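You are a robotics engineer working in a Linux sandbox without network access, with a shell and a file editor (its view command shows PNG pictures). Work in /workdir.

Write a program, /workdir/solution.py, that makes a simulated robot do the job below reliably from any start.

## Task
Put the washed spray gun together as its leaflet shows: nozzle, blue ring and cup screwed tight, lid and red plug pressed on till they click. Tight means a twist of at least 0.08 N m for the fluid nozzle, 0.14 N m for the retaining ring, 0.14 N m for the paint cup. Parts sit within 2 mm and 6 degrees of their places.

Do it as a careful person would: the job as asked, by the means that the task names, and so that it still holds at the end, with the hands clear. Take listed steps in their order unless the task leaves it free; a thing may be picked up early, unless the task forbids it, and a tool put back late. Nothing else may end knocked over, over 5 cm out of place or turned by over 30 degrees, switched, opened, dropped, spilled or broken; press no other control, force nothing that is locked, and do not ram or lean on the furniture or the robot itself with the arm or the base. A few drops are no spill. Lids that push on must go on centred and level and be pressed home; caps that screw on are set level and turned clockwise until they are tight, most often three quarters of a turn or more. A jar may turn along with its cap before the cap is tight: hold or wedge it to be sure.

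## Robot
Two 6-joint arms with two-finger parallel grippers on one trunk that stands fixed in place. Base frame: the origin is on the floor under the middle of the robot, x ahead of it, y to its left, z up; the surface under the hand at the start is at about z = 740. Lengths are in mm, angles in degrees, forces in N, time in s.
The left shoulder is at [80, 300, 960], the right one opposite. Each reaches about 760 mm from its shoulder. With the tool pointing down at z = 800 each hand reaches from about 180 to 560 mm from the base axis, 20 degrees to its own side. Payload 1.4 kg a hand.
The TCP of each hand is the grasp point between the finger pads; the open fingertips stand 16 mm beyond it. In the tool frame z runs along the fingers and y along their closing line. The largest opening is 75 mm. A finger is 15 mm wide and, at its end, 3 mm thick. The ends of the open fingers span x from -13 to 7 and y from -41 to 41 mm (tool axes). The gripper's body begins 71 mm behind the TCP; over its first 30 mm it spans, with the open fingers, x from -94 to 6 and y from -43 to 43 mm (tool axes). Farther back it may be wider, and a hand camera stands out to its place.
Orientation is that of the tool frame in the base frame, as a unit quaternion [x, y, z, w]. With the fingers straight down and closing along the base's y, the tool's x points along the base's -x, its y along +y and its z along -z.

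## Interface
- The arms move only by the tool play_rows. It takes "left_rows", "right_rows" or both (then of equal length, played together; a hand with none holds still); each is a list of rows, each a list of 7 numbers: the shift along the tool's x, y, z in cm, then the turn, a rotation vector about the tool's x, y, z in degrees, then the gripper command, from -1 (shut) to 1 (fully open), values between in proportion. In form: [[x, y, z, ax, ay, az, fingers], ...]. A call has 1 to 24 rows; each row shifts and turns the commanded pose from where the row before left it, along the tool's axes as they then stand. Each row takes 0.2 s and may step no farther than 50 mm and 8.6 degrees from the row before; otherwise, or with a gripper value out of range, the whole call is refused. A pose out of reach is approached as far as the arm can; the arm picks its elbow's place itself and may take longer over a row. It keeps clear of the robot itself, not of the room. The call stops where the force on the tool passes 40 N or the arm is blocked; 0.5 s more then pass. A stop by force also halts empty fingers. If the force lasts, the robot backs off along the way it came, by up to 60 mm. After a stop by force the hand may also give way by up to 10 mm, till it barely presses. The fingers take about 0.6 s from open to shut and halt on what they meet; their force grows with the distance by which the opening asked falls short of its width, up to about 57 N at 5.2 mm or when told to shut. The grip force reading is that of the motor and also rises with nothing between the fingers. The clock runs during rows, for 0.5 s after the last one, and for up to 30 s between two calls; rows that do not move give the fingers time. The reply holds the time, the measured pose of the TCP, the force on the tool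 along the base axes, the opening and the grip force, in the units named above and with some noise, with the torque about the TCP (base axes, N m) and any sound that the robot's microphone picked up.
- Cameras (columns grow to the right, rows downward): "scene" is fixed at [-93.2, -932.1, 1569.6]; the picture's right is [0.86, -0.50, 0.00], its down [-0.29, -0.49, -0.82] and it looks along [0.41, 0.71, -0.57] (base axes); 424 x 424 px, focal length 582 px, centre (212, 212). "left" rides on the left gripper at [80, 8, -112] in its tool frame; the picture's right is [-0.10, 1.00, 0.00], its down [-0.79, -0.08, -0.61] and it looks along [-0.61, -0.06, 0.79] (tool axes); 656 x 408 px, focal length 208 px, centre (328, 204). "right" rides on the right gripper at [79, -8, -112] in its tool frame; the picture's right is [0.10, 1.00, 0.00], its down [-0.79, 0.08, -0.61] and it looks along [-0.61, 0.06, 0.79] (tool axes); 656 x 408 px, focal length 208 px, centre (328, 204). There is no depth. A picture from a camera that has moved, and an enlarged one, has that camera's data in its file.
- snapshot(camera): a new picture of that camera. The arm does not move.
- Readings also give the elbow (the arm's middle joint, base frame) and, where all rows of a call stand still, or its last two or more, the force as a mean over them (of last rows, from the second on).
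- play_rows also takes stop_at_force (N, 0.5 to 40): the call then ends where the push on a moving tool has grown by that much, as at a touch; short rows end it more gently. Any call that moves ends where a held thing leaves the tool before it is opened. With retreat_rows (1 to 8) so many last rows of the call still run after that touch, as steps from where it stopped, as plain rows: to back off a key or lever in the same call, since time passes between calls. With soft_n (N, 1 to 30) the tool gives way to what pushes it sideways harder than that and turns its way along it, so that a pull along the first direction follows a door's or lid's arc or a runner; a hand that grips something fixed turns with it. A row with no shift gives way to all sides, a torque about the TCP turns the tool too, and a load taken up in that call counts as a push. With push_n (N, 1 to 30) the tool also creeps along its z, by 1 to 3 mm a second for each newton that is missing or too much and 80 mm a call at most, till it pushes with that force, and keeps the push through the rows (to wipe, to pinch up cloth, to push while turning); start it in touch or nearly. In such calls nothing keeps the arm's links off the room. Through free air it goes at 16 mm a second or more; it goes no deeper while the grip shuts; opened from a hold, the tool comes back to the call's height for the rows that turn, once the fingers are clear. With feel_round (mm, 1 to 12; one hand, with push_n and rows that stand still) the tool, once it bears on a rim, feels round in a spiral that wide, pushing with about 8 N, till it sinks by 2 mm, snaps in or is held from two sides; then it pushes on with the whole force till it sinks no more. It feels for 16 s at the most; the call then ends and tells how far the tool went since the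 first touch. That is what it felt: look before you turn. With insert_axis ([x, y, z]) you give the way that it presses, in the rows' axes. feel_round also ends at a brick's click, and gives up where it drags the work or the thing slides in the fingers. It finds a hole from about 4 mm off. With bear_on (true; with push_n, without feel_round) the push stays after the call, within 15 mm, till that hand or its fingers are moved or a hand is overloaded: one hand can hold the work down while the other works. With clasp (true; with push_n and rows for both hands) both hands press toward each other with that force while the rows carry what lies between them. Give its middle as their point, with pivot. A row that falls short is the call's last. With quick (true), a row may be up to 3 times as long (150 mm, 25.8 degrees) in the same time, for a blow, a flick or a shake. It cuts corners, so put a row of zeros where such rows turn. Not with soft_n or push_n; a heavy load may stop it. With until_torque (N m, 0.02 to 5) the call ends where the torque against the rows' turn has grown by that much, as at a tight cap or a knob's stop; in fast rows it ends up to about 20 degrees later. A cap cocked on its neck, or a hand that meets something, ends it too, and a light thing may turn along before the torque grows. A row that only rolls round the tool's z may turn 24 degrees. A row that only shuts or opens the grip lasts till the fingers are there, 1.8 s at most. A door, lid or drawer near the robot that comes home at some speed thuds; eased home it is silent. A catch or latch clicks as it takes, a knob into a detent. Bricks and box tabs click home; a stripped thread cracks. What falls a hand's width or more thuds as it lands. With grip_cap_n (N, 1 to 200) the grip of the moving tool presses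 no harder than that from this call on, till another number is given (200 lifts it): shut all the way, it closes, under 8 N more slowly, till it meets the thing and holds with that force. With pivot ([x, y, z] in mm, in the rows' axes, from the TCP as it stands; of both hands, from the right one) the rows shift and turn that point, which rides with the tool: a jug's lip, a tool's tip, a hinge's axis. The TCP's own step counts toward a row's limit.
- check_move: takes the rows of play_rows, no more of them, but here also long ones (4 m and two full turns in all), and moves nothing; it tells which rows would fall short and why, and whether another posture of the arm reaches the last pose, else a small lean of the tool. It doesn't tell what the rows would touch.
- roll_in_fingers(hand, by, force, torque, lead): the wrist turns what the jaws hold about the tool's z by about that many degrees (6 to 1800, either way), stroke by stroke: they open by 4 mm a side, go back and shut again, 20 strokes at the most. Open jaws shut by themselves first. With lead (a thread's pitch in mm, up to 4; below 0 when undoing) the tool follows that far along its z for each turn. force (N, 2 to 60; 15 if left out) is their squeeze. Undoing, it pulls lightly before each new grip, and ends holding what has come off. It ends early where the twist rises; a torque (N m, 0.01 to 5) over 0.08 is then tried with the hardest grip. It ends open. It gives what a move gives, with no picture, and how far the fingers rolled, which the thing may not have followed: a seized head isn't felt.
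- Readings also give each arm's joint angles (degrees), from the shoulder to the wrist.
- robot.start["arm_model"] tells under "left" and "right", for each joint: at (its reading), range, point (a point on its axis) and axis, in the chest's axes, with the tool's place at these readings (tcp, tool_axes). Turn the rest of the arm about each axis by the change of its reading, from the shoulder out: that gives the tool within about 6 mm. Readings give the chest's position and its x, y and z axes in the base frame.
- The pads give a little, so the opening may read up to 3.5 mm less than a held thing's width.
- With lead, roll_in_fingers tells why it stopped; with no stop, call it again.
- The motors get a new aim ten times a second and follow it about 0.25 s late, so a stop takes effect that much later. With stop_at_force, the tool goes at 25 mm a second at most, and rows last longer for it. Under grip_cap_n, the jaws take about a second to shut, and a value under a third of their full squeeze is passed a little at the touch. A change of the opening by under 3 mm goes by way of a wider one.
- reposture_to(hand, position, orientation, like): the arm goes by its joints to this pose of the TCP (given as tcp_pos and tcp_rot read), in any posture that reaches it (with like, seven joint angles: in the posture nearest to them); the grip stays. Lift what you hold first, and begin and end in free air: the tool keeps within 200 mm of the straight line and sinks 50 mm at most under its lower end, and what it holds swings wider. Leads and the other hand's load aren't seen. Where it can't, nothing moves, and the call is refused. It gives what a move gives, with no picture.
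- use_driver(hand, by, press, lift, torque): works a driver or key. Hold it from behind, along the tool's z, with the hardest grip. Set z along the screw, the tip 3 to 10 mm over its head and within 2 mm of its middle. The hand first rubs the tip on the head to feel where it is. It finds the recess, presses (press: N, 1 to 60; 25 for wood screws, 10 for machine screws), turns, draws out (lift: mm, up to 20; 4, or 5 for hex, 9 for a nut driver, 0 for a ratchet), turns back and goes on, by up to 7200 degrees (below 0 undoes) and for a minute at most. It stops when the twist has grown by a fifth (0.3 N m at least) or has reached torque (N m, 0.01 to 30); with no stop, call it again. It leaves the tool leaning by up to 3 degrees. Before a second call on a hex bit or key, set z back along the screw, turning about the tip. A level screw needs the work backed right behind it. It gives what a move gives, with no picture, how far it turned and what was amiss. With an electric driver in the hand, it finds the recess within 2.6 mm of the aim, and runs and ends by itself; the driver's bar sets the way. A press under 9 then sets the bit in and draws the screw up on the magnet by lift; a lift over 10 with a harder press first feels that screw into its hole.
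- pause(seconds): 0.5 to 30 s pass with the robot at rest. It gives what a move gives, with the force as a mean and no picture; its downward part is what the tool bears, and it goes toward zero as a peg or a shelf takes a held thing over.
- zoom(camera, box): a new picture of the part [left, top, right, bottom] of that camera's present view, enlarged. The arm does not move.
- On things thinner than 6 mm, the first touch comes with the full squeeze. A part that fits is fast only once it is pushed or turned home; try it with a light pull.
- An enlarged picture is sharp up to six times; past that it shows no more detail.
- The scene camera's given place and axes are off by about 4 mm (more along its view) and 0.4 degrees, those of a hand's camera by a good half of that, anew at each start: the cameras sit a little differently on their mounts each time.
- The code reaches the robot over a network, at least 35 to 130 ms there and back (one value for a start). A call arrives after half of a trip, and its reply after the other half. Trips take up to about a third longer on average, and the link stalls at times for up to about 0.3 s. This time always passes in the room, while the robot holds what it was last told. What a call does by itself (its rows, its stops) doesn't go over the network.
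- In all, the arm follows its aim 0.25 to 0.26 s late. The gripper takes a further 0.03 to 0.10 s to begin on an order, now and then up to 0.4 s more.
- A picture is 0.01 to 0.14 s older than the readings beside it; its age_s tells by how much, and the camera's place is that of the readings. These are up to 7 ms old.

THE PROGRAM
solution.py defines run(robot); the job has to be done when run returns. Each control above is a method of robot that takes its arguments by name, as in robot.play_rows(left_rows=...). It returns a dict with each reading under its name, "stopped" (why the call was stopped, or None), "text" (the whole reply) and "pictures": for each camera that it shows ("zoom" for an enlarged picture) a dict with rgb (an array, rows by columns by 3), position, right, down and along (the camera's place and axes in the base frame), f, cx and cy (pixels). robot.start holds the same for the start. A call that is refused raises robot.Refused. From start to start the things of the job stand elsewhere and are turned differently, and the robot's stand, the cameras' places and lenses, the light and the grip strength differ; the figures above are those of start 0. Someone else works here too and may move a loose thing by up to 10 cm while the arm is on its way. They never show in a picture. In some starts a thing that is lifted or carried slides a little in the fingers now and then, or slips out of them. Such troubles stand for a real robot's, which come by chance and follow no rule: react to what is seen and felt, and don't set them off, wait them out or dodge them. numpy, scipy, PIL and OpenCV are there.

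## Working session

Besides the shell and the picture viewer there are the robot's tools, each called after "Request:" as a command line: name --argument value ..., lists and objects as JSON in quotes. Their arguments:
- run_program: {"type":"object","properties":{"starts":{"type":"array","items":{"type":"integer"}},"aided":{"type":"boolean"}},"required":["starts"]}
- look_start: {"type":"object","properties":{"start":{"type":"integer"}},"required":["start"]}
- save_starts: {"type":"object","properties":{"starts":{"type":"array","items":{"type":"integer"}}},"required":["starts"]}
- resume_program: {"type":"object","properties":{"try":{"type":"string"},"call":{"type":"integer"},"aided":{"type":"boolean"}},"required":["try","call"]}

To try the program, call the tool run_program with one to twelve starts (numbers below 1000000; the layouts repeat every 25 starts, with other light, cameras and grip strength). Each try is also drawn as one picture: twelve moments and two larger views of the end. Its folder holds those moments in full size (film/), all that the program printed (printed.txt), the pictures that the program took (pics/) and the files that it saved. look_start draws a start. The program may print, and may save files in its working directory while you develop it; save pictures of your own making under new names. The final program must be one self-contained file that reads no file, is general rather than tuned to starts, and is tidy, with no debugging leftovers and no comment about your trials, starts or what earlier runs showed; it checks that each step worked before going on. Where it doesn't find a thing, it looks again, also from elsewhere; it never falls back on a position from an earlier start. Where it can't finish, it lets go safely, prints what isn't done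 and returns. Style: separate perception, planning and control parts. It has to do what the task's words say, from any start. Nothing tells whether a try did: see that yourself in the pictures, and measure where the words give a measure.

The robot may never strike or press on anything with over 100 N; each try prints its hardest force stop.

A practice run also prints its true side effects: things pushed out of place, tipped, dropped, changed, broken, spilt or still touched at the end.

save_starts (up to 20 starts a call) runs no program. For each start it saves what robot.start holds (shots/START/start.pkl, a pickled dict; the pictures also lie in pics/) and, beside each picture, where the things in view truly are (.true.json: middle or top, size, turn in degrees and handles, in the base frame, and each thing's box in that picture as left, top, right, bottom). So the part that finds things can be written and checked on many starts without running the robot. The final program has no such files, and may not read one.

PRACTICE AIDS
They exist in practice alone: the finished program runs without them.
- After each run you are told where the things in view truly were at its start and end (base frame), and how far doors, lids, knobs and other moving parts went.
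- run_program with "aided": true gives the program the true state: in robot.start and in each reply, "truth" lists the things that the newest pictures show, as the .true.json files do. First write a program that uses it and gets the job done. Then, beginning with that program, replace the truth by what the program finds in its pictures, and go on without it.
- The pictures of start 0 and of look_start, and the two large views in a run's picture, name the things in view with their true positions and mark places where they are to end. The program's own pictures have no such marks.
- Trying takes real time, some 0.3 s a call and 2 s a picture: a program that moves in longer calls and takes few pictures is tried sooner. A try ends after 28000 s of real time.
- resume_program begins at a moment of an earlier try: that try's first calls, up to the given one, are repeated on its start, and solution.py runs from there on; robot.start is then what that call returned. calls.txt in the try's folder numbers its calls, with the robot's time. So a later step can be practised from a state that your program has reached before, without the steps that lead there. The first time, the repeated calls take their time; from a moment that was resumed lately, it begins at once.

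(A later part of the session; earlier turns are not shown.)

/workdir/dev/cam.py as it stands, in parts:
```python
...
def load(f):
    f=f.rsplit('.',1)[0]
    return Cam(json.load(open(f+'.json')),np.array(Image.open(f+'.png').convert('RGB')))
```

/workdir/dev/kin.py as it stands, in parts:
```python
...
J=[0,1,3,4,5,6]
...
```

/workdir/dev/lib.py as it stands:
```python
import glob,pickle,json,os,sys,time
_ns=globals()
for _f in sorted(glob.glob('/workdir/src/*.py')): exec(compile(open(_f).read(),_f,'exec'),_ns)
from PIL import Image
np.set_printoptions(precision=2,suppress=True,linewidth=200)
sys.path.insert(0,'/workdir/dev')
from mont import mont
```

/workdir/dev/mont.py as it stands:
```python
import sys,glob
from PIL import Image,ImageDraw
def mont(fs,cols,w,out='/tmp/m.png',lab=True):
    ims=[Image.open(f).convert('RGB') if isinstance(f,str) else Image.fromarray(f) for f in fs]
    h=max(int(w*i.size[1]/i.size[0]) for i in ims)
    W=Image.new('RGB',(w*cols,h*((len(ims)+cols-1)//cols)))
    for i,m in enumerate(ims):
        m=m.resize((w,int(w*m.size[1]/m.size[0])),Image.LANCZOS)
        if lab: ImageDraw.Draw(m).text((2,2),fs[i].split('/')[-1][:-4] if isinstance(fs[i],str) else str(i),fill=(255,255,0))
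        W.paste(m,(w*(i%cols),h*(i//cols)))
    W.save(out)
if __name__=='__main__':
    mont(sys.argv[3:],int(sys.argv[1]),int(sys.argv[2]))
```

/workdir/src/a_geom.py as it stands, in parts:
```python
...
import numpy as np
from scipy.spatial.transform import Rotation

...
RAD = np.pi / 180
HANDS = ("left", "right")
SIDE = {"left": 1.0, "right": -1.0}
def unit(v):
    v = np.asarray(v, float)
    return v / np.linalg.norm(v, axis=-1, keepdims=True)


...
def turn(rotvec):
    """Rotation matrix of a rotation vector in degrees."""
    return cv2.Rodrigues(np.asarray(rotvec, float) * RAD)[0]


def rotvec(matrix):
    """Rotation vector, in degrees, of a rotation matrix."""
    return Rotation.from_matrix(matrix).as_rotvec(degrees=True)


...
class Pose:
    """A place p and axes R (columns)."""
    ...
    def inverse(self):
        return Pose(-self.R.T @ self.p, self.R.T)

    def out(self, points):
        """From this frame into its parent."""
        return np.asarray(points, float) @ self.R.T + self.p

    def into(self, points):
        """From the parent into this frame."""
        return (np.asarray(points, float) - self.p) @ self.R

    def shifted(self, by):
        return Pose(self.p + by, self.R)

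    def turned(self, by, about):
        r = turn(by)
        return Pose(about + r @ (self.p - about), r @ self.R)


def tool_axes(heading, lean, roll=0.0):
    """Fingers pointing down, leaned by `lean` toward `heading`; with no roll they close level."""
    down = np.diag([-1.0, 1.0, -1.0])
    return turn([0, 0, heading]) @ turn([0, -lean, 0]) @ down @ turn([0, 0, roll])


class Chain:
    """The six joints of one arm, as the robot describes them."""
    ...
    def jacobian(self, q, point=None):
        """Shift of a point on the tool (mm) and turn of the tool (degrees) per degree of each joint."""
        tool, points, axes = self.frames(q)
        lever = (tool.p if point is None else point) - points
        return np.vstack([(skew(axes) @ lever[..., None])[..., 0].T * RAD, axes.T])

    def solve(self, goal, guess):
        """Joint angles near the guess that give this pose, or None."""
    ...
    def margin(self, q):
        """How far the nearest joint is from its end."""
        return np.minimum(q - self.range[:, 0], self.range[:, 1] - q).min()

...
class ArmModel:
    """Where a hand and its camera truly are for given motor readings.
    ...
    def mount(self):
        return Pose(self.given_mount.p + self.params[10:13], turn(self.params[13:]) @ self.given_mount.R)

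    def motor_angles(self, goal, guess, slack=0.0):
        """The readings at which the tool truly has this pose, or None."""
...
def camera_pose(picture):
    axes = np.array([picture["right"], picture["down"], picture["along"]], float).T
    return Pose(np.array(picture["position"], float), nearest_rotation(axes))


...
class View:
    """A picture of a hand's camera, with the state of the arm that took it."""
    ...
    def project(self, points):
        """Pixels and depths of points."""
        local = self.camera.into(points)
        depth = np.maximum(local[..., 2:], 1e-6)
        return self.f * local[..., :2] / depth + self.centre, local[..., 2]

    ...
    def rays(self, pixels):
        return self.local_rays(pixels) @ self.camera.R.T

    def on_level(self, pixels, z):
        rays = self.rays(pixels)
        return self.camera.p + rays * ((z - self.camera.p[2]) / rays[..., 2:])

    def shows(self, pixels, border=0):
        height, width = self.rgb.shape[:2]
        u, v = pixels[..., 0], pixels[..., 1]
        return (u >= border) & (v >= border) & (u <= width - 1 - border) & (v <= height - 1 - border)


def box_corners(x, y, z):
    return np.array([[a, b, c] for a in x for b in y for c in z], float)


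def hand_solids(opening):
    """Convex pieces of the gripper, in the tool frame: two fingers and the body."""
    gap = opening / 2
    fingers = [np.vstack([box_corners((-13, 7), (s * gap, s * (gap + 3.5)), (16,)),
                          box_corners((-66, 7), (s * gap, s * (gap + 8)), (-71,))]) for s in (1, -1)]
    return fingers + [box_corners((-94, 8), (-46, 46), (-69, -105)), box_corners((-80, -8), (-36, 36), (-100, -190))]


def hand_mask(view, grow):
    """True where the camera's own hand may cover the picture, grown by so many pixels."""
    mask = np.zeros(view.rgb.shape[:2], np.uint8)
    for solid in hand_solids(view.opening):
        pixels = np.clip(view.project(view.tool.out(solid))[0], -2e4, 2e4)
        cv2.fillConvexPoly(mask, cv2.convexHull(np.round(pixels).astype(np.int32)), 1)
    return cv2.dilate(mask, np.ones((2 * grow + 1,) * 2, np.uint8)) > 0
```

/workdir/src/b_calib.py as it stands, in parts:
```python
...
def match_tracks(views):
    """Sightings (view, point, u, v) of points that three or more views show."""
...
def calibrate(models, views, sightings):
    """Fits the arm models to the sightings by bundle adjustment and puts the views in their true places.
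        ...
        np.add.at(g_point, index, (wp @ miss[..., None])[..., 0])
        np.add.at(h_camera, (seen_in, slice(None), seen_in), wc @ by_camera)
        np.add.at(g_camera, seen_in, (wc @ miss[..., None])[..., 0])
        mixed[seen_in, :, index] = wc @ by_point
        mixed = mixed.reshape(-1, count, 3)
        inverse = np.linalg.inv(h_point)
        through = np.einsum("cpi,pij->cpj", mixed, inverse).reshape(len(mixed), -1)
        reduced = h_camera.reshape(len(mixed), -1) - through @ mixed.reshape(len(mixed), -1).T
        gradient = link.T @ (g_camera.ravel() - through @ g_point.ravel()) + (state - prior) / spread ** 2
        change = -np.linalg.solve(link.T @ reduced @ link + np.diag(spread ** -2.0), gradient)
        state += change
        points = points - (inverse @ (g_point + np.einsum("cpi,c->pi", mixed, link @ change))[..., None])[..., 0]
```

View /tmp/m.png

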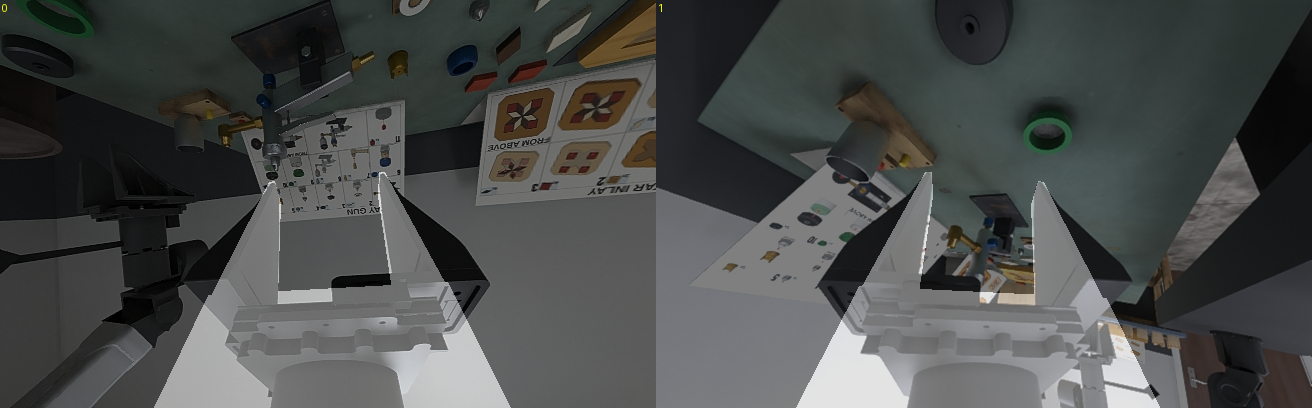

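```bash
cd /workdir; python3 - <<'E'
import re
s=open('src/a_geom.py').read()
a=s.index('def hand_solids');b=s.index('def hand_mask')
s=s[:a]+'''def hand_solids(opening):
    """Convex pieces of the gripper, in the tool frame: two fingers and the body."""
    gap = opening / 2
    fingers = [np.vstack([box_corners((-11, 6), (s * gap, s * (gap + 3)), (16,)),
                          box_corners((-64, -8), (s * gap, s * (gap + 40)), (-58, -72))]) for s in (1, -1)]
    return fingers + [box_corners((-94, 6), (-45, 45), (-69, -101)), box_corners((-78, -10), (-34, 34), (-100, -190))]


'''+s[b:]
open('src/a_geom.py','w').write(s)
s=open('src/b_calib.py').read()
s=s.replace('''        gradient = link.T @ (g_camera.ravel() - through @ g_point.ravel()) + (state - prior) / spread ** 2
        change = -np.linalg.solve(link.T @ reduced @ link + np.diag(spread ** -2.0), gradient)
''','''        pull = spread ** -2.0
        pull[2 * size:] /= 1 + (state[2 * size:] / (2.5 * spread[2 * size:])) ** 2      # a lone odd view counts little
        gradient = link.T @ (g_camera.ravel() - through @ g_point.ravel()) + (state - prior) * pull
        change = -np.linalg.solve(link.T @ reduced @ link + np.diag(pull), gradient)
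''')
open('src/b_calib.py','w').write(s)
E
cat > src/m_control.py <<'E'


# =====================================================================================
# Control: one arm
# =====================================================================================

class Trouble(Exception):
    """A step did not go as it should."""


def blend(a, b, t):
    return Pose(a.p + t * (b.p - a.p), turn(t * rotvec(b.R @ a.R.T)) @ a.R)


def eased(count):
    """Shares of a way, one for each row, that start and end gently."""
    speeds = np.minimum(1.0, np.minimum(np.arange(1, count + 1), np.arange(count, 0, -1)) / 2.5)
    return np.cumsum(speeds) / speeds.sum()


class Arm:
    """Moves one hand in true coordinates, and takes its pictures."""
    FULL_OPENING = 75.0

    def __init__(self, robot, hand):
        self.robot, self.hand = robot, hand
        self.model = ArmModel(robot.start, hand)
        self.chain = self.model.chain
        self.q, self.slack = self.chain.at.copy(), np.zeros(6)
        self.read(robot.start)
        self.aim = self.q.copy()            # the joint angles last commanded
        self.grip = 2 * self.opening / self.FULL_OPENING - 1

    def read(self, reply):
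        self.reply = reply
        read = Pose(np.array(reply[self.hand + "_tcp_pos"]), Rotation.from_quat(reply[self.hand + "_tcp_rot"]).as_matrix())
        coarse = np.array(reply[self.hand + "_joint angles"])[Chain.USED]
        q = self.chain.solve(read, coarse)
        self.moved_to(coarse if q is None else q)
        self.opening = reply[self.hand + "_opening"]
        self.force = np.array(reply[self.hand + "_force"])
        self.torque = np.array(reply[self.hand + "_wrist_torque"])

    def moved_to(self, q):
        """Each link trails its motor within the joint's play."""
        self.slack = np.clip(self.slack - (q - self.q) / ArmModel.PRIOR[9], -1, 1)
        self.q = q

    @property
    def tool(self):
        return self.model.tool(self.q, self.slack)

    def play(self, aims, rest=0, **options):
        """Commands these joint angles, a row each. Returns why it stopped short, or None."""
        aims = list(aims) + [aims[-1] if len(aims) else self.aim] * rest
        for first in range(0, len(aims), 24):
            rows, before = [], self.chain.pose(self.aim)
            for q in aims[first:first + 24]:
                pose = self.chain.pose(q)
                step = before.inverse() @ pose
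                rows.append([float(v) for v in (*step.p / 10, *rotvec(step.R), np.clip(self.grip, -1, 1))])
                before, self.aim = pose, q
            self.read(self.robot.play_rows(**{self.hand + "_rows": rows}, **options))
            stopped = self.reply["stopped"] or ("out of reach" if "out of reach" in self.reply["text"] else None)
            if stopped:
                self.aim = self.q.copy()
                return stopped
        return None

    def joint_rows(self, start, goal, step=40.0, swing=7.5):
        for count in range(1, 200):
            aims = [start + t * (goal - start) for t in eased(count)]
            poses = [self.chain.pose(q) for q in [start] + aims]
            if all(np.linalg.norm(b.p - a.p) <= step and np.linalg.norm(rotvec(b.R @ a.R.T)) <= swing
                   for a, b in zip(poses, poses[1:])):
                return aims

    def go_joints(self, goal, rest=0):
        return self.play(self.joint_rows(self.aim, goal), rest)

    def picture(self, box=None):
        """A view from the hand's camera, enlarged to the box if one is given."""
        if box is None:
            picture = self.robot.snapshot(camera=self.hand)["pictures"][self.hand]
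        else:
            picture = self.robot.zoom(camera=self.hand, box=[int(round(v)) for v in box])["pictures"]["zoom"]
        q = self.chain.solve(camera_pose(picture) @ self.model.given_mount.inverse(), self.q)
        if q is not None:
            self.moved_to(q)
        tool = self.tool
        return View(np.asarray(picture["rgb"]), picture["f"], np.array([picture["cx"], picture["cy"]]) - 0.5, self.hand,
                    self.q.copy(), self.slack.copy(), self.opening, tool, tool @ self.model.mount())

    def wide_view(self):
        """The camera's whole view as it stands, without taking a picture."""
        picture, tool = self.robot.start["pictures"][self.hand], self.tool
        return View(np.asarray(picture["rgb"]), picture["f"], np.array([picture["cx"], picture["cy"]]) - 0.5, self.hand,
                    self.q, self.slack, self.opening, tool, tool @ self.model.mount())

    def picture_of(self, point, radius):
        """An enlarged view of the ball round a point."""
        wide = self.wide_view()
        height, width = wide.rgb.shape[:2]
        ball = point + radius * np.vstack([wide.camera.R.T, -wide.camera.R.T])
        pixels = wide.project(ball)[0]
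        low, high = pixels.min(0), pixels.max(0)
        half = np.array([width, height]) / 2 * np.clip(((high - low) / [width, height]).max(), 1 / 6, 0.98)
        middle = np.clip((low + high) / 2, half, [width, height] - half)
        return self.picture([*(middle - half), *(middle + half)])
E
cat > dev/rec.py <<'E'

import pickle
np.set_printoptions(precision=2,suppress=True,linewidth=200)
LOG=[];VIEWS=[]
class Rec:
    def __init__(s,robot): s.r=robot; s.start=robot.start; s.Refused=robot.Refused; s.truth=robot.start.get('truth')
    def __getattr__(s,n):
        f=getattr(s.r,n)
        def g(**k):
            o=f(**k)
            LOG.append((n,k,{a:b for a,b in o.items() if a!='pictures'}))
            if 'truth' in o: s.truth=o['truth']
            return o
        return g
_pic=Arm.picture
def _picture(s,box=None):
    v=_pic(s,box); v.call=len(LOG); VIEWS.append(v); return v
Arm.picture=_picture
def dump(**extra):
    vs=[dict(f=v.f,centre=v.centre,hand=v.hand,q=v.q,slack=v.slack,opening=v.opening,tool=(v.tool.p,v.tool.R),camera=(v.camera.p,v.camera.R),call=v.call) for v in VIEWS]
    pickle.dump(dict(log=LOG,views=vs,**extra),open('log.pkl','wb'))
E
cat >> dev/lib.py <<'E'
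def lastrun(): return sorted(glob.glob('/workdir/runs/*'))[-1]
def rundir(n): return glob.glob(f'/workdir/runs/{int(n):03d}_*')[0]
def loadrun(n,imgs=True):
    run=rundir(n);D=pickle.load(open(run+'/log.pkl','rb'));fs=[f for f in sorted(glob.glob(run+'/pics/*.png'),key=lambda f:int(os.path.basename(f).split('_')[0])) if not os.path.basename(f).startswith('000_')]
    fs=fs[len(fs)-len(D['views']):];V=[]
    for d,f in zip(D['views'],fs):
        v=View(np.array(Image.open(f).convert('RGB')) if imgs else None,d['f'],d['centre'],d['hand'],d['q'],d['slack'],d['opening'],Pose(*d['tool']),Pose(*d['camera']));v.file=f;v.call=d['call'];V.append(v)
    return D,V
E
cat > dev/e3.py <<'E'
CAL=[(330,300,960,-10,45,0),(370,150,1030,-25,55,50),(290,130,920,-5,50,-50),(330,430,980,-45,50,60),(480,340,1000,-30,40,-40),(540,260,1010,0,60,25),(280,250,1060,15,40,-30),(330,220,880,-50,35,20),(450,420,1040,-15,65,-20),(340,80,1040,-45,45,0)]
def do_calib(R,arms):
    V=[]
    for h,A in arms.items():
        s=SIDE[h]
        for x,y,z,hd,ln,ro in CAL:
            q=A.chain.solve(Pose(np.array([x,s*y,z*1.]),tool_axes(s*hd,ln,s*ro)),A.aim)
            if q is None or A.chain.margin(q)<3: print('skip',h,x,y,z,q);continue
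            r=A.go_joints(q,1)
            if r: print(r)
            V.append(A.picture())
        park(A)
    S=match_tracks(V);X,r=calibrate({h:a.model for h,a in arms.items()},V,S)
    print(len(S),np.percentile(r,[50,90]),*[a.model.params for a in arms.values()],sep='\n')
def park(A):
    A.go_joints(A.chain.solve(Pose(np.array([300,SIDE[A.hand]*360,980.]),tool_axes(SIDE[A.hand]*10,25)),A.aim))
def look(A,P,az,el,dist,off=12,rad=30):
    P=np.array(P,float);d=np.array([np.cos(az*RAD)*np.cos(el*RAD),np.sin(az*RAD)*np.cos(el*RAD),-np.sin(el*RAD)])
    M=tool_axes(az,90-el+off-37.6);g=Pose(P-d*dist-M@A.model.mount().p,M)
    q=A.model.motor_angles(g,A.aim)
    if q is None or A.chain.margin(q)<3: print('no',P,az,el);return
    up=A.model.motor_angles(Pose(np.array([330,SIDE[A.hand]*200,990.]),tool_axes(-SIDE[A.hand]*20,35)),A.aim)
    A.go_joints(up);r=A.go_joints(q,1)
    if r: print(r)
    A.picture_of(P,rad)
E
cat > dev/e3run.py <<'E'
def run(robot):
    R=Rec(robot);arms={h:Arm(R,h) for h in HANDS};L,A=arms['left'],arms['right']
    do_calib(R,arms)
    for P,az in (([455,142,758],-25),([381,163,744],-25),([569,129,757],-10),([511,225,751],-10),([605,232,752],-10)):
        look(L,P,az,33,190,20,24);look(L,P,az,62,175,12,24)
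    look(L,[472,-59,915],-35,8,190,14,30);look(L,[472,-59,915],-35,35,190,14,30);look(L,[472,-30,850],-30,20,240,10,130)
    park(L)
    look(A,[472,-59,915],40,8,190,14,30);look(A,[472,-59,915],40,40,190,14,30)
    look(A,[472,-143,875],10,8,190,14,25);look(A,[472,-143,875],30,40,190,14,25);look(A,[472,-30,850],25,25,260,10,130)
    for P,az,r in (([535,-235,765],10,20),([535,-290,790],0,55),([620,-225,755],15,20),([331,-219,750],15,32),([360,-335,751],0,35)):
        look(A,P,az,35,220,20,r);look(A,P,az,60,200,12,r)
    q0=A.model.motor_angles(Pose(np.array([440,-100,980.]),tool_axes(30,25)),A.aim);A.go_joints(q0)
    rng=np.random.default_rng(0);T=[];g0=A.chain.pose(q0)
    for i in range(90):
        q=A.chain.solve(g0.shifted(rng.normal(size=3)*(1.5 if i%30>14 else 6)),q0);n=[1,3,6][i//30];a=A.aim.copy();qb=A.q.copy()
        A.play([a+(q-a)*(k+1)/n for k in range(n)]);T.append((a,qb,q,A.q.copy(),A.force,A.torque))
    dump(T=T,params={h:a.model.params for h,a in arms.items()})
E
cat src/*.py dev/rec.py dev/e3.py dev/e3run.py > solution.py
```

```text
(no output)
```

Request:
run_program --starts '[1]'

```text
start 1: the program ran to its end; ended at 324 s after 205 calls; force stops 0; side effects: none; picture: runs/007_start1/film.png
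truly, at the start (base frame, mm): head gasket middle [455.0, 142.0, 758.0], turned -90.0 degrees; air baffle middle [381.0, 163.0, 744.0], turned -104.0 degrees; air cap middle [569.0, 129.0, 757.0], turned -80.0 degrees; stick filter middle [535.0, -235.0, 765.0], turned -90.0 degrees; paint strainer middle [331.0, -219.0, 750.0], turned -86.0 degrees; fluid nozzle middle [511.0, 225.0, 751.0], turned -83.0 degrees; retaining ring middle [605.0, 232.0, 752.0], turned -81.0 degrees; paint cup middle [535.0, -290.0, 790.0], turned -90.0 degrees; cup lid middle [360.0, -335.0, 751.0], turned -95.0 degrees; vent plug middle [620.0, -225.0, 755.0], turned -90.0 degrees; holly diamond middle [500.0, 300.0, 746.0], turned -7.0 degrees; walnut diamond middle [495.0, 370.0, 746.0], turned 5.0 degrees; walnut diamond middle [610.0, 300.0, 746.0], turned 3.0 degrees; holly diamond middle [605.0, 370.0, 746.0], turned -4.0 degrees; padauk square middle [705.0, 295.0, 746.0], turned -95.0 degrees; candle stand top middle [590.0, 545.0, 753.0], turned -90.0 degrees
truly, at the end (base frame, mm): head gasket middle [455.0, 142.0, 758.0], turned -90.0 degrees; air baffle middle [381.0, 163.0, 744.0], turned -104.0 degrees; air cap middle [569.0, 129.0, 757.0], turned -80.0 degrees; stick filter middle [535.0, -235.0, 765.0], turned -90.0 degrees; paint strainer middle [331.0, -219.0, 750.0], turned -86.0 degrees; fluid nozzle middle [511.0, 225.0, 751.0], turned -83.0 degrees; retaining ring middle [605.0, 232.0, 752.0], turned -81.0 degrees; paint cup middle [535.0, -291.0, 790.0], turned -90.0 degrees; cup lid middle [360.0, -335.0, 751.0], turned -95.0 degrees; vent plug middle [620.0, -225.0, 755.0], turned -90.0 degrees; walnut diamond middle [495.0, 370.0, 746.0], turned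 5.0 degrees; holly diamond middle [500.0, 300.0, 746.0], turned -7.0 degrees; spray gun leaflet middle [785.0, -71.0, 873.0], turned -96.0 degrees; holly diamond middle [605.0, 370.0, 746.0], turned -4.0 degrees; walnut diamond middle [610.0, 300.0, 746.0], turned 3.0 degrees; candle stand top middle [590.0, 545.0, 753.0], turned -90.0 degrees
skip left 330 430 980 [ -48.34   -3.86  118.11   69.73   40.12 -155.19]
skip right 330 430 980 [ -48.33   -3.88  118.1    69.74   40.12 -155.18]
5333
[0.16 0.48]
[-0.01  0.37 -0.08  1.53 -1.13 -1.08  0.03  0.04  0.34  0.12  2.76  0.79  0.68  0.05 -0.11 -0.01]
[ 0.56  0.21 -0.12  1.41  2.16 -3.44  0.03  0.04  0.35  0.12  0.41 -0.34  0.15 -0.13 -0.12 -0.01]
no [569. 129. 757.] -10 62
no [605. 232. 752.] -10 62
no [ 620. -225.  755.] 15 60
```

```bash
cd /workdir; d=$(ls -d runs/*|tail -1); head -c 1500 $d/printed.txt; python3 - <<'E'
import sys;sys.path.insert(0,'dev')
from lib import *
D,V=loadrun(7);print(len(V),V[-1].rgb.shape,V[-1].f)
mont([v.rgb for v in V[20:]],5,320)
E
```

```text
skip left 330 430 980 [ -48.34   -3.86  118.11   69.73   40.12 -155.19]
skip right 330 430 980 [ -48.33   -3.88  118.1    69.74   40.12 -155.18]
5333
[0.16 0.48]
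[-0.01  0.37 -0.08  1.53 -1.13 -1.08  0.03  0.04  0.34  0.12  2.76  0.79  0.68  0.05 -0.11 -0.01]
[ 0.56  0.21 -0.12  1.41  2.16 -3.44  0.03  0.04  0.35  0.12  0.41 -0.34  0.15 -0.13 -0.12 -0.01]
no [569. 129. 757.] -10 62
no [605. 232. 752.] -10 62
no [ 620. -225.  755.] 15 60
43 (408, 656, 3) 1129.2
```

View /tmp/m.png

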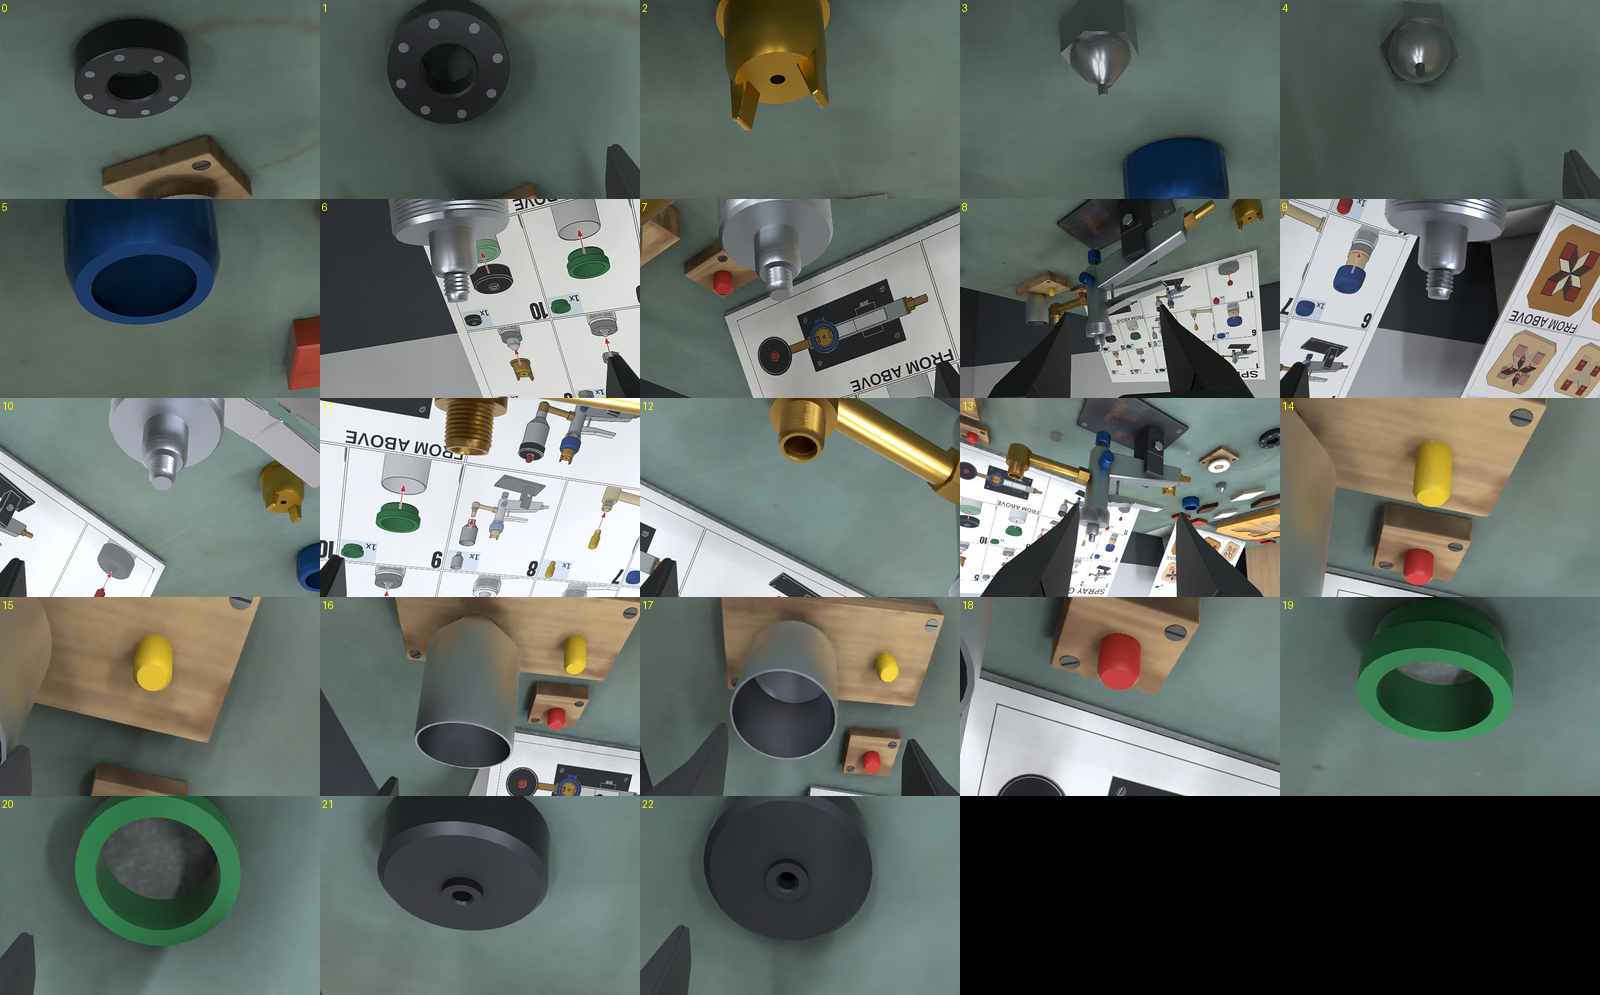

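```bash
cd /workdir; python3 - <<'E'
import sys;sys.path.insert(0,'dev')
from lib import *
D,V=loadrun(7)
print([k for n,k,o in D['log'] if n=='zoom'][2:4],V[20].f,V[20].centre)
C=[((381,163,749),16.5),((569,129,740),16.5),((511,225,740),11),((605,232,764),19),((455,142,760),16.5),((535,-235,779),6),((535,-290,833),25),((620,-225,764),7),((331,-219,761),25),((360,-335,758),27)]
ims=[]
for i in (18,19,20,21,23,24,35,37,38,39,40,42):
    v=V[i];im=v.rgb.copy();t=np.linspace(0,6.28,40)
    for c,r in C:
        uv,z=v.project(np.array(c)+r*np.c_[np.cos(t),np.sin(t),0*t])
        if z.min()>10 and np.abs(uv).max()<5000: cv2.polylines(im,[uv.round().astype(np.int32)],True,(255,0,255),2)
    ims.append(im)
mont(ims,4,320)
E
```

```text
[{'camera': 'left', 'box': [276, 92, 386, 160]}, {'camera': 'left', 'box': [282, 124, 391, 192]}] 1237.9 [309.6 668.7]
```

View /tmp/m.png

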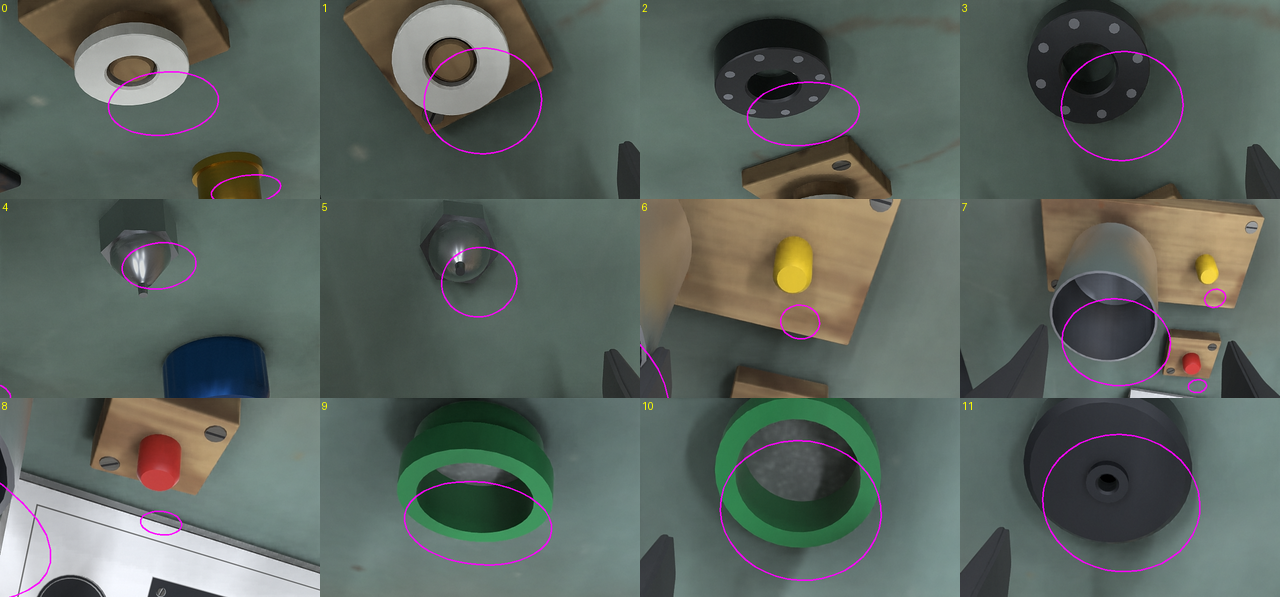

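```bash
cd /workdir; cat > src/d_fit.py <<'E'


# =====================================================================================
# Perception: fitting the outline of a shape to pictures
# =====================================================================================

@dataclass(eq=False)
class Shape:
    """A turned body: its cross-section as (radius, height) corners, going out and up round the solid.

    rims names the corners that show as edges; lines are further straight edges; blocks are
    boxes (low corner, high corner) that stand on it. Its edges repeat every `period` degrees.
    """
    profile: list
    rims: tuple
    lines: np.ndarray = field(default_factory=lambda: np.zeros((0, 2, 3)))
    blocks: tuple = ()
    period: float = 0.0
    plain: tuple = ()       # sides of the profile whose outline is not to be used

    CELL = 0.1

    def __post_init__(self):
        self.profile = np.array(self.profile, float)
        corners = np.vstack([self.profile[:, 1:], np.reshape(self.blocks, (-1, 3))[:, 2:], self.lines.reshape(-1, 3)[:, 2:]])
        self.radius = max(self.profile[:, 0].max(), np.linalg.norm(self.lines[..., :2], axis=-1).max(initial=0))
        self.bottom, self.top = corners.min(), corners.max()
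        self.middle = np.array([0, 0, (self.bottom + self.top) / 2])
        self.reach = np.hypot(self.radius, (self.top - self.bottom) / 2)
        cells = np.round((self.profile - [0, self.bottom]) / self.CELL).astype(np.int32) + [0, 1]
        self.solid = np.zeros(cells.max(0)[::-1] + 3, np.uint8)
        cv2.fillPoly(self.solid, [cells], 1)
        self.core = cv2.erode(self.solid, np.ones((5, 5), np.uint8))

    def contains(self, local, core=False):
        table = self.core if core else self.solid
        row = np.clip(np.round((local[..., 2] - self.bottom) / self.CELL).astype(int) + 1, 0, len(table) - 1)
        column = np.minimum(np.round(np.hypot(local[..., 0], local[..., 1]) / self.CELL).astype(int), table.shape[1] - 1)
        inside = table[row, column] > 0
        for low, high in self.blocks:
            inside |= ((local > np.add(low, 0.2 * core)) & (local < np.subtract(high, 0.2 * core))).all(-1)
        return inside

    def hides(self, local, eye, core=False):
        """Which points, in the shape's frame, lie behind it as seen from the eye."""
        way = unit(eye - local)
        nearest = ((self.middle - local) * way).sum(-1)
        steps = np.maximum(nearest - self.reach, 0.3)[:, None] + np.linspace(0, 2 * self.reach, 120)
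        return self.contains(local[:, None] + way[:, None] * steps[..., None], core).any(1)

    def outline(self, eye, spacing):
        """Points and directions of the edges that the eye, in the shape's frame, sees."""
        points, ways = [], []
        for r, z in self.profile[list(self.rims)]:
            a = np.linspace(0, 2 * np.pi, max(12, int(2 * np.pi * r / spacing)), endpoint=False)
            points.append(np.c_[r * np.cos(a), r * np.sin(a), np.full(len(a), z)])
            ways.append(np.c_[-np.sin(a), np.cos(a), np.zeros(len(a))])
        lines = list(self.lines)
        for n, ((r0, z0), (r1, z1)) in enumerate(zip(self.profile, self.profile[1:])):
            if z1 - z0 > 0.5 and n not in self.plain:
                cosine = (r0 + (r1 - r0) / (z1 - z0) * (eye[2] - z0)) / max(np.hypot(*eye[:2]), 1e-6)
                for a in np.arctan2(eye[1], eye[0]) + np.array([1, -1]) * np.arccos(cosine) if abs(cosine) < 0.95 else ():
                    lines.append(np.array([[r * np.cos(a), r * np.sin(a), z] for r, z in ((r0, z0), (r1, z1))]))
        for a, b in lines:
            count = max(1, int(np.linalg.norm(b - a) / spacing))
            points.append(a + (b - a) * ((np.arange(count) + 0.5) / count)[:, None])
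            ways.append(np.tile(unit(b - a), (count, 1)))
        points, ways = np.vstack(points), np.vstack(ways)
        seen = ~self.hides(points, eye, core=True)
        return points[seen], ways[seen]


@dataclass
class Body:
    shape: Shape
    pose: Pose

    @property
    def middle(self):
        return self.pose.out(self.shape.middle)

    @property
    def axis(self):
        return self.pose.R[:, 2]


def upright(place, yaw=0.0):
    return Pose(np.array(place, float), turn([0, 0, yaw]))


def behind_hand(view, points, clearance=1.0):
    """Which points the camera's own hand hides."""
    local, eye = view.tool.into(points), view.tool.into(view.camera.p)
    hidden = np.zeros(len(local), bool)
    for solid in hand_solids(view.opening):
        faces = ConvexHull(solid).equations
        at_eye, at_point = faces[:, :3] @ eye + faces[:, 3] - clearance, local @ faces[:, :3].T + faces[:, 3] - clearance
        with np.errstate(divide="ignore", invalid="ignore"):
            crossing = at_eye / (at_eye - at_point)
        enters = np.where(at_eye > 0, np.where(at_point > 0, np.inf, crossing), 0).max(1)
        leaves = np.where((at_eye <= 0) & (at_point > 0), crossing, 1).min(1)
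        hidden |= enters < leaves
    return hidden


def seen_outline(view, body, spacing, others=(), clearance=1.0):
    """The body's edge points in the base frame that the view shows, their pixels and the edge normals there."""
    local, ways = body.shape.outline(body.pose.into(view.camera.p), spacing)
    points = body.pose.out(local)
    pixels, depth = view.project(points)
    along = view.project(points + 0.05 * ways @ body.pose.R.T)[0] - pixels
    keep = (depth > 20) & view.shows(pixels, 3) & (np.linalg.norm(along, axis=1) > 0.01 * view.f / np.abs(depth))
    keep &= ~behind_hand(view, points, clearance)
    for other in others:
        keep &= ~other.shape.hides(other.pose.into(points), other.pose.into(view.camera.p))
    along = unit(along[keep])
    return points[keep], pixels[keep], np.c_[along[:, 1], -along[:, 0]]


def toned(view, blur):
    """The picture with its dark tones spread, smoothed."""
    return cv2.GaussianBlur(np.sqrt(view.rgb.astype(np.float32) + 6), (0, 0), blur)


def sample(image, pixels):
    return cv2.remap(image, pixels.astype(np.float32), None, cv2.INTER_LINEAR, borderMode=cv2.BORDER_REPLICATE)


class EdgeMap:
    """How strongly an edge of each direction runs through each place of a view, from 0 to 1."""
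    BINS = 12

    def __init__(self, view, shrink):
        self.shrink = max(1.0, shrink)
        image = toned(view, 0.7 * self.shrink)
        size = (np.array(image.shape[1::-1]) / self.shrink).astype(int)
        image = sample(image, np.dstack(np.meshgrid(np.arange(size[0]), np.arange(size[1]))) * self.shrink)
        gx, gy = (cv2.Sobel(image, -1, dx, 1 - dx, scale=1 / 8) for dx in (1, 0))
        across = [np.linalg.norm(gx * np.cos(a) + gy * np.sin(a), axis=2) for a in np.arange(self.BINS) * np.pi / self.BINS]
        faint = max(0.12, 3 * np.percentile(across[0], 40))
        maps = []
        for n in range(self.BINS):
            clean = np.maximum(across[n] - 1.5 * across[(n + self.BINS // 2) % self.BINS], 0)
            maps.append(np.pad(clean / (clean + faint), 1))
        self.maps = np.array(maps)

    def scores(self, pixels, normals, shifts):
        """The mean response of an outline under each of these shifts (pixels)."""
        bins = np.round(np.arctan2(normals[:, 1], normals[:, 0]) / np.pi * self.BINS).astype(int) % self.BINS
        cells = np.round((pixels + shifts[:, None]) / self.shrink).astype(int) + 1
        cells = np.clip(cells, 0, np.array(self.maps.shape[:0:-1]) - 1)
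        return self.maps[bins, cells[..., 1], cells[..., 0]].mean(1)


def search(view, bodies, span, others=(), level=False):
    """The best of these trial bodies, moved by up to `span` to where its outline meets the most edges.

    It is moved across the line of sight, or with `level` at its own height. Returns it and its score.
    """
    scale = view.f / view.project(bodies[0].middle)[1]
    cell = float(np.clip(bodies[0].shape.reach / 28, 0.35, 1.0))
    edges = EdgeMap(view, scale * cell)
    count = int(np.ceil(span * scale / edges.shrink))
    grid = np.dstack(np.meshgrid(*[np.arange(-count, count + 1)] * 2)).reshape(-1, 2)
    shifts = grid[np.hypot(*grid.T) <= count] * edges.shrink
    best, best_score = None, 0.0
    for body in bodies:
        _, pixels, normals = seen_outline(view, body, 2.5 * cell, others)
        if len(pixels) < 12:
            continue
        scores = edges.scores(pixels, normals, shifts)
        if scores.max() > best_score:
            pixel = view.project(body.middle)[0] + shifts[scores.argmax()]
            if level:
                middle = view.on_level(pixel, body.middle[2])
            else:
                middle = view.camera.p + view.rays(pixel) * np.linalg.norm(body.middle - view.camera.p)
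            best, best_score = Body(body.shape, body.pose.shifted(middle - body.middle)), scores.max()
    return best, best_score


def edge_candidates(image, pixels, normals, reach, width):
    """For each outline point, the offsets along its normal and the strengths of its three best edges."""
    offsets = np.arange(-np.ceil(reach) - 1.5, np.ceil(reach) + 2, 0.5)
    line = pixels[:, None] + normals[:, None] * offsets[:, None]
    along = np.c_[-normals[:, 1], normals[:, 0]][:, None]
    colours = sum(sample(image, line + along * s * width) for s in (-1, -0.5, 0, 0.5, 1)) / 5
    slope = np.linalg.norm(colours[:, 2:] - colours[:, :-2], axis=2)
    before, here, after = slope[:, :-2], slope[:, 1:-1], slope[:, 2:]
    peaks = np.where((here > before) & (here >= after), here, 0)
    top = np.argsort(-peaks, axis=1)[:, :3]
    before, here, after, peaks = (np.take_along_axis(a, top, 1) for a in (before, here, after, peaks))
    finer = 0.25 * (after - before) / np.maximum(2 * here - before - after, 1e-6)
    faint = max(0.05, 2.5 * np.percentile(slope, 30))
    return offsets[2:-2][top] + np.clip(finer, -0.25, 0.25), peaks ** 2 / (peaks ** 2 + faint ** 2)


@dataclass
class Fit:
    body: Body
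    support: float      # the share of the outline that lies on edges
    count: int          # how many outline points were in sight
    doubt: np.ndarray   # covariance of the shift of its middle and of its turn


def refine(views, body, spread, others=(), reach=1.5):
    """Moves the body till its outline lies on the views' edges.

    spread: how far its middle may shift along x, y, z and it may turn about them. reach: how far to look for edges.
    """
    first = body
    spread = np.array(spread, float) * [1, 1, 1, 1, 1, bool(body.shape.period)] + 1e-4
    spacing = float(np.clip(body.shape.reach / 30, 0.35, 1.0))
    scales = [view.f / view.project(body.middle)[1] for view in views]
    images = [toned(view, float(np.clip(0.13 * scale, 0.7, 1.2))) for view, scale in zip(views, scales)]
    for wide in (reach, 0.6 * reach, 0.6, 0.45):
        rows, offsets, strengths, tolerance = [], [], [], []
        for view, image, scale in zip(views, images, scales):
            points, pixels, normals = seen_outline(view, body, spacing, others)
            if len(points) == 0:
                continue
            local = view.camera.into(points)
            pull = np.c_[normals, -(normals * local[:, :2]).sum(1) / local[:, 2]] / local[:, 2:] @ view.camera.R.T * view.f / scale
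            rows.append(np.c_[pull, np.cross(points - body.middle, pull) * RAD])
            found, strength = edge_candidates(image, pixels, normals, max(wide * scale, 2), 0.5 * spacing * scale)
            offsets.append(found / scale)
            strengths.append(strength)
            tolerance.append(np.full(len(points), max(0.12, 0.45 / scale)))
        if sum(map(len, rows)) < 10:
            return Fit(first, 0.0, 0, np.diag(spread ** 2))
        rows, offsets, strengths, tolerance = (np.concatenate(a) for a in (rows, offsets, strengths, tolerance))
        so_far = np.r_[body.middle - first.middle, rotvec(body.pose.R @ first.pose.R.T)]
        change = np.zeros(6)
        for share in (0.6, 0.45, 0.33, 0.25, 0.18, 0.18):
            sigma = np.maximum(tolerance, share * wide)[:, None]
            likely = strengths * np.exp(-0.5 * ((offsets - (rows @ change)[:, None]) / sigma) ** 2)
            weights = likely / (likely.sum(1, keepdims=True) + 0.15) / (3 * sigma) ** 2
            information = rows.T @ (rows * weights.sum(1)[:, None]) + np.diag(spread ** -2)
            change = np.linalg.solve(information, rows.T @ (weights * offsets).sum(1) - so_far / spread ** 2)
        body = Body(body.shape, body.pose.turned(change[3:], body.middle).shifted(change[:3]))
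    near = np.abs(offsets - (rows @ change)[:, None]) < 2 * tolerance[:, None]
    return Fit(body, float((strengths * near).max(1).mean()), len(rows), np.linalg.inv(information))
E
sed -i 's/^from scipy.spatial.transform import Rotation/from scipy.spatial import ConvexHull\nfrom scipy.spatial.transform import Rotation/' src/a_geom.py
cat >> dev/lib.py <<'E'
def draw(v,bodies,others=(),col=(255,0,255),up=1,crop=None):
    im=cv2.resize(v.rgb,None,fx=up,fy=up,interpolation=cv2.INTER_CUBIC)
    for b in bodies:
        _,px,_=seen_outline(v,b,.7,[o for o in list(others)+list(bodies) if o is not b])
        for p in (px+.5)*up-.5: cv2.circle(im,tuple(np.round(p*16).astype(int).tolist()),16,col,-1,cv2.LINE_AA,4)
    if crop:
        c,d=v.project(bodies[0].middle);r=crop*v.f/d*up;c=c*up
        im=cv2.warpAffine(im,np.array([[1,0,r-c[0]],[0,1,r-c[1]]]),(int(2*r),int(2*r)))
    return im
E
cat > /tmp/t.py <<'E'
import sys;sys.path.insert(0,'dev')
from lib import *
D,V=loadrun(7)
def cyl(r,h,ri=0.01): return Shape([(ri,-h),(r,-h),(r,0),(ri,0)],(2,3) if ri>1 else (2,))
I=[((455,142,760),cyl(16.5,4,7),(18,19)),((381,163,749),cyl(16.5,9,8),(20,21)),((535,-235,779),cyl(5,1),(34,35)),((535,-290,833),cyl(25,30,23.5),(36,37)),((331,-219,761),cyl(25,5,18.5),(39,40)),((360,-335,758),cyl(26.5,1),(41,42))]
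ims=[]
for c,s,ids in I:
    rs=[]
    for i in ids:
        b,sc=search(V[i],[Body(s,upright(np.array(c)+[-10,-5,-5]))],12)
        f=refine([V[i]],b,[9,9,9,3,3,0]);rs.append((V[i].camera.p,unit(f.body.pose.p-V[i].camera.p)));ims.append(draw(V[i],[f.body],crop=s.radius*1.3+3))
        print(i,round(sc,2),round(f.support,2),f.body.pose.p-c,f.body.axis*57.3)
    A=sum(np.eye(3)-np.outer(d,d) for o,d in rs);print('   tri',c,np.linalg.solve(A,sum((np.eye(3)-np.outer(d,d))@o for o,d in rs))-c)
mont(ims,6,240)
E
python3 /tmp/t.py
```

```text
18 0.93 0.92 [-11.55  -3.76  -6.12] [ 0.74  0.27 57.29]
19 0.93 0.91 [-12.37  -3.13  -6.72] [ 0.81  0.02 57.29]
   tri (455, 142, 760) [-13.18  -2.75  -4.77]
20 0.82 0.95 [-10.22  -3.94  -5.53] [ 1.33 -0.12 57.28]
21 0.77 0.9 [-11.88  -3.68  -5.75] [ 1.12 -1.59 57.27]
   tri (381, 163, 749) [-12.58  -2.96  -3.76]
34 0.56 0.72 [  3.33  -3.18 -16.16] [ 1.79  0.36 57.27]
35 0.74 0.58 [-10.06  -4.76  -6.67] [ 3.91  1.61 57.14]
   tri (535, -235, 779) [-10.03  -5.    -6.65]
36 0.73 0.79 [-8.75 -7.13 -6.72] [ 1.21 -1.16 57.28]
37 0.62 0.68 [-8.6  -6.78 -7.18] [ 1.82 -1.14 57.26]
   tri (535, -290, 833) [-8.97 -6.94 -6.61]
39 0.87 0.68 [-11.    -4.71  -2.22] [ 0.73  0.12 57.3 ]
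40 0.77 0.54 [-10.24  -4.61  -2.77] [ 0.73  0.18 57.3 ]
   tri (331, -219, 761) [-10.28  -4.57  -2.72]
41 0.71 0.94 [-7.5  -6.12 -4.92] [ 1.14  0.13 57.29]
42 0.65 0.74 [-10.98  -4.23  -0.15] [ 3.54  0.69 57.19]
   tri (360, -335, 758) [-8.91 -5.21 -3.94]
```

View /tmp/m.png

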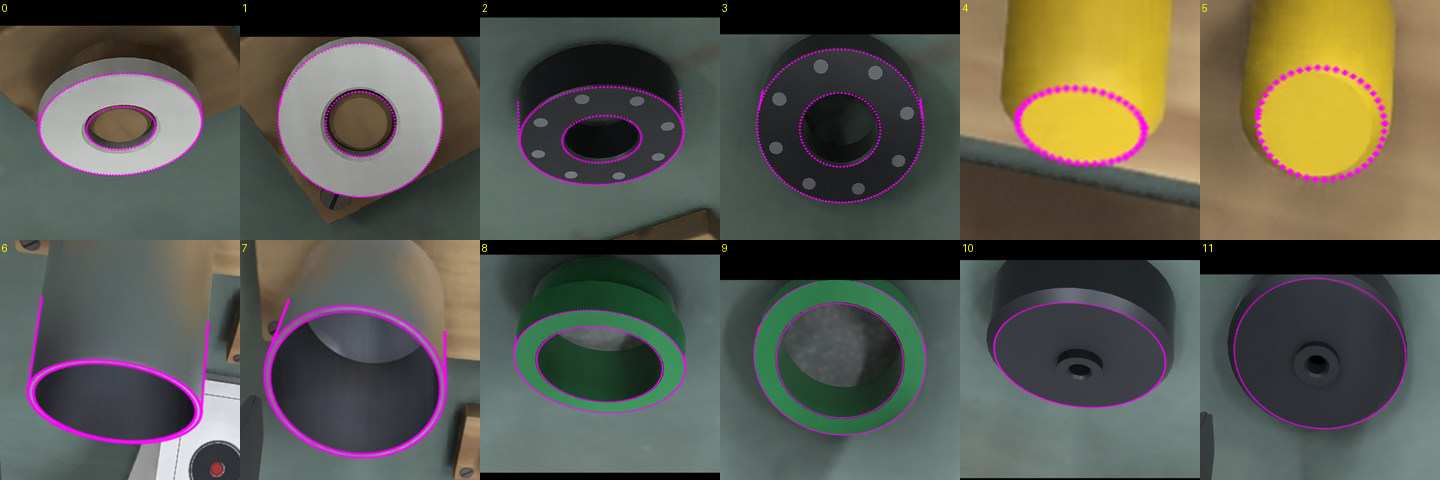

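```bash
cd /workdir; cat > /tmp/t.py <<'E'
import sys;sys.path.insert(0,'dev')
from lib import *
D,V=loadrun(7,False);T=np.array([np.r_[t[0],t[1],t[2],t[3],t[4],t[5]] for t in D['T']]).reshape(-1,5,6)
st=pickle.load(open('shots/1/start.pkl','rb'));C=Chain(st,'right')
E=T[:,3]-T[:,2];mv=T[:,3]-T[:,1];dc=T[:,2]-T[:,0]
tau=np.array([ (lambda J:J[:3].T@t[4,:3]/RAD/1000+J[3:].T@t[4,3:])(C.jacobian(t[3])) for t in T])
print(T[0,3]);print(C.jacobian(T[0,3]))
for j in range(6):
    k,b=np.polyfit(E[:,j],tau[:,j],1);print(j,'Nm/deg',round(k,3),round(b,2),'res',np.std(tau[:,j]-k*E[:,j]-b).round(3),'E',np.percentile(E[:,j],[2,25,50,75,98]))
W=np.full((3*230,2*560,3),255,np.uint8)
for j in range(6):
    x0,y0=560*(j%2)+280,230*(j//2)+115;cv2.line(W,(x0-270,y0),(x0+270,y0),(0,0,0));cv2.line(W,(x0,y0-110),(x0,y0+110),(0,0,0))
    for g in (-1,-.5,.5,1): cv2.line(W,(x0-270,y0+int(g*100)),(x0+270,y0+int(g*100)),(220,220,220))
    for i in range(len(T)):
        cv2.circle(W,(x0+int(np.clip(T[i,2,j]-T[i,1,j],-3,3)*90),y0-int(E[i,j]*100)),3,[(255,0,0),(0,160,0),(0,0,255)][i//30],-1)
Image.fromarray(W).save('/tmp/m.png')
E
python3 /tmp/t.py
```

```text
[26.97 20.19 79.81 51.86 86.76  1.31]
[[-3.62  0.5  -3.36 -3.61  1.39 -0.35]
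 [ 6.72  0.25 -1.71 -1.84 -2.54  0.68]
 [ 0.   -7.28 -5.69 -1.3  -0.16  0.05]
 [ 0.   -0.45 -0.45 -0.45 -0.79  0.39]
 [ 0.    0.89  0.89  0.89 -0.4   0.26]
 [ 1.    0.    0.   -0.   -0.47 -0.88]]
0 Nm/deg 0.398 0.03 res 0.257 E [-0.19 -0.08 -0.02  0.05  0.23]
1 Nm/deg -0.991 0.01 res 0.522 E [-0.54 -0.22 -0.02  0.14  0.42]
2 Nm/deg 1.523 -0.25 res 1.248 E [-0.47 -0.14  0.08  0.32  0.77]
3 Nm/deg -1.475 -0.18 res 0.9 E [-0.69 -0.31 -0.08  0.23  0.58]
4 Nm/deg -0.101 -0.01 res 0.095 E [-0.34 -0.19 -0.05  0.09  0.26]
5 Nm/deg 0.131 -0.0 res 0.033 E [-0.34 -0.13  0.1   0.25  0.41]
```

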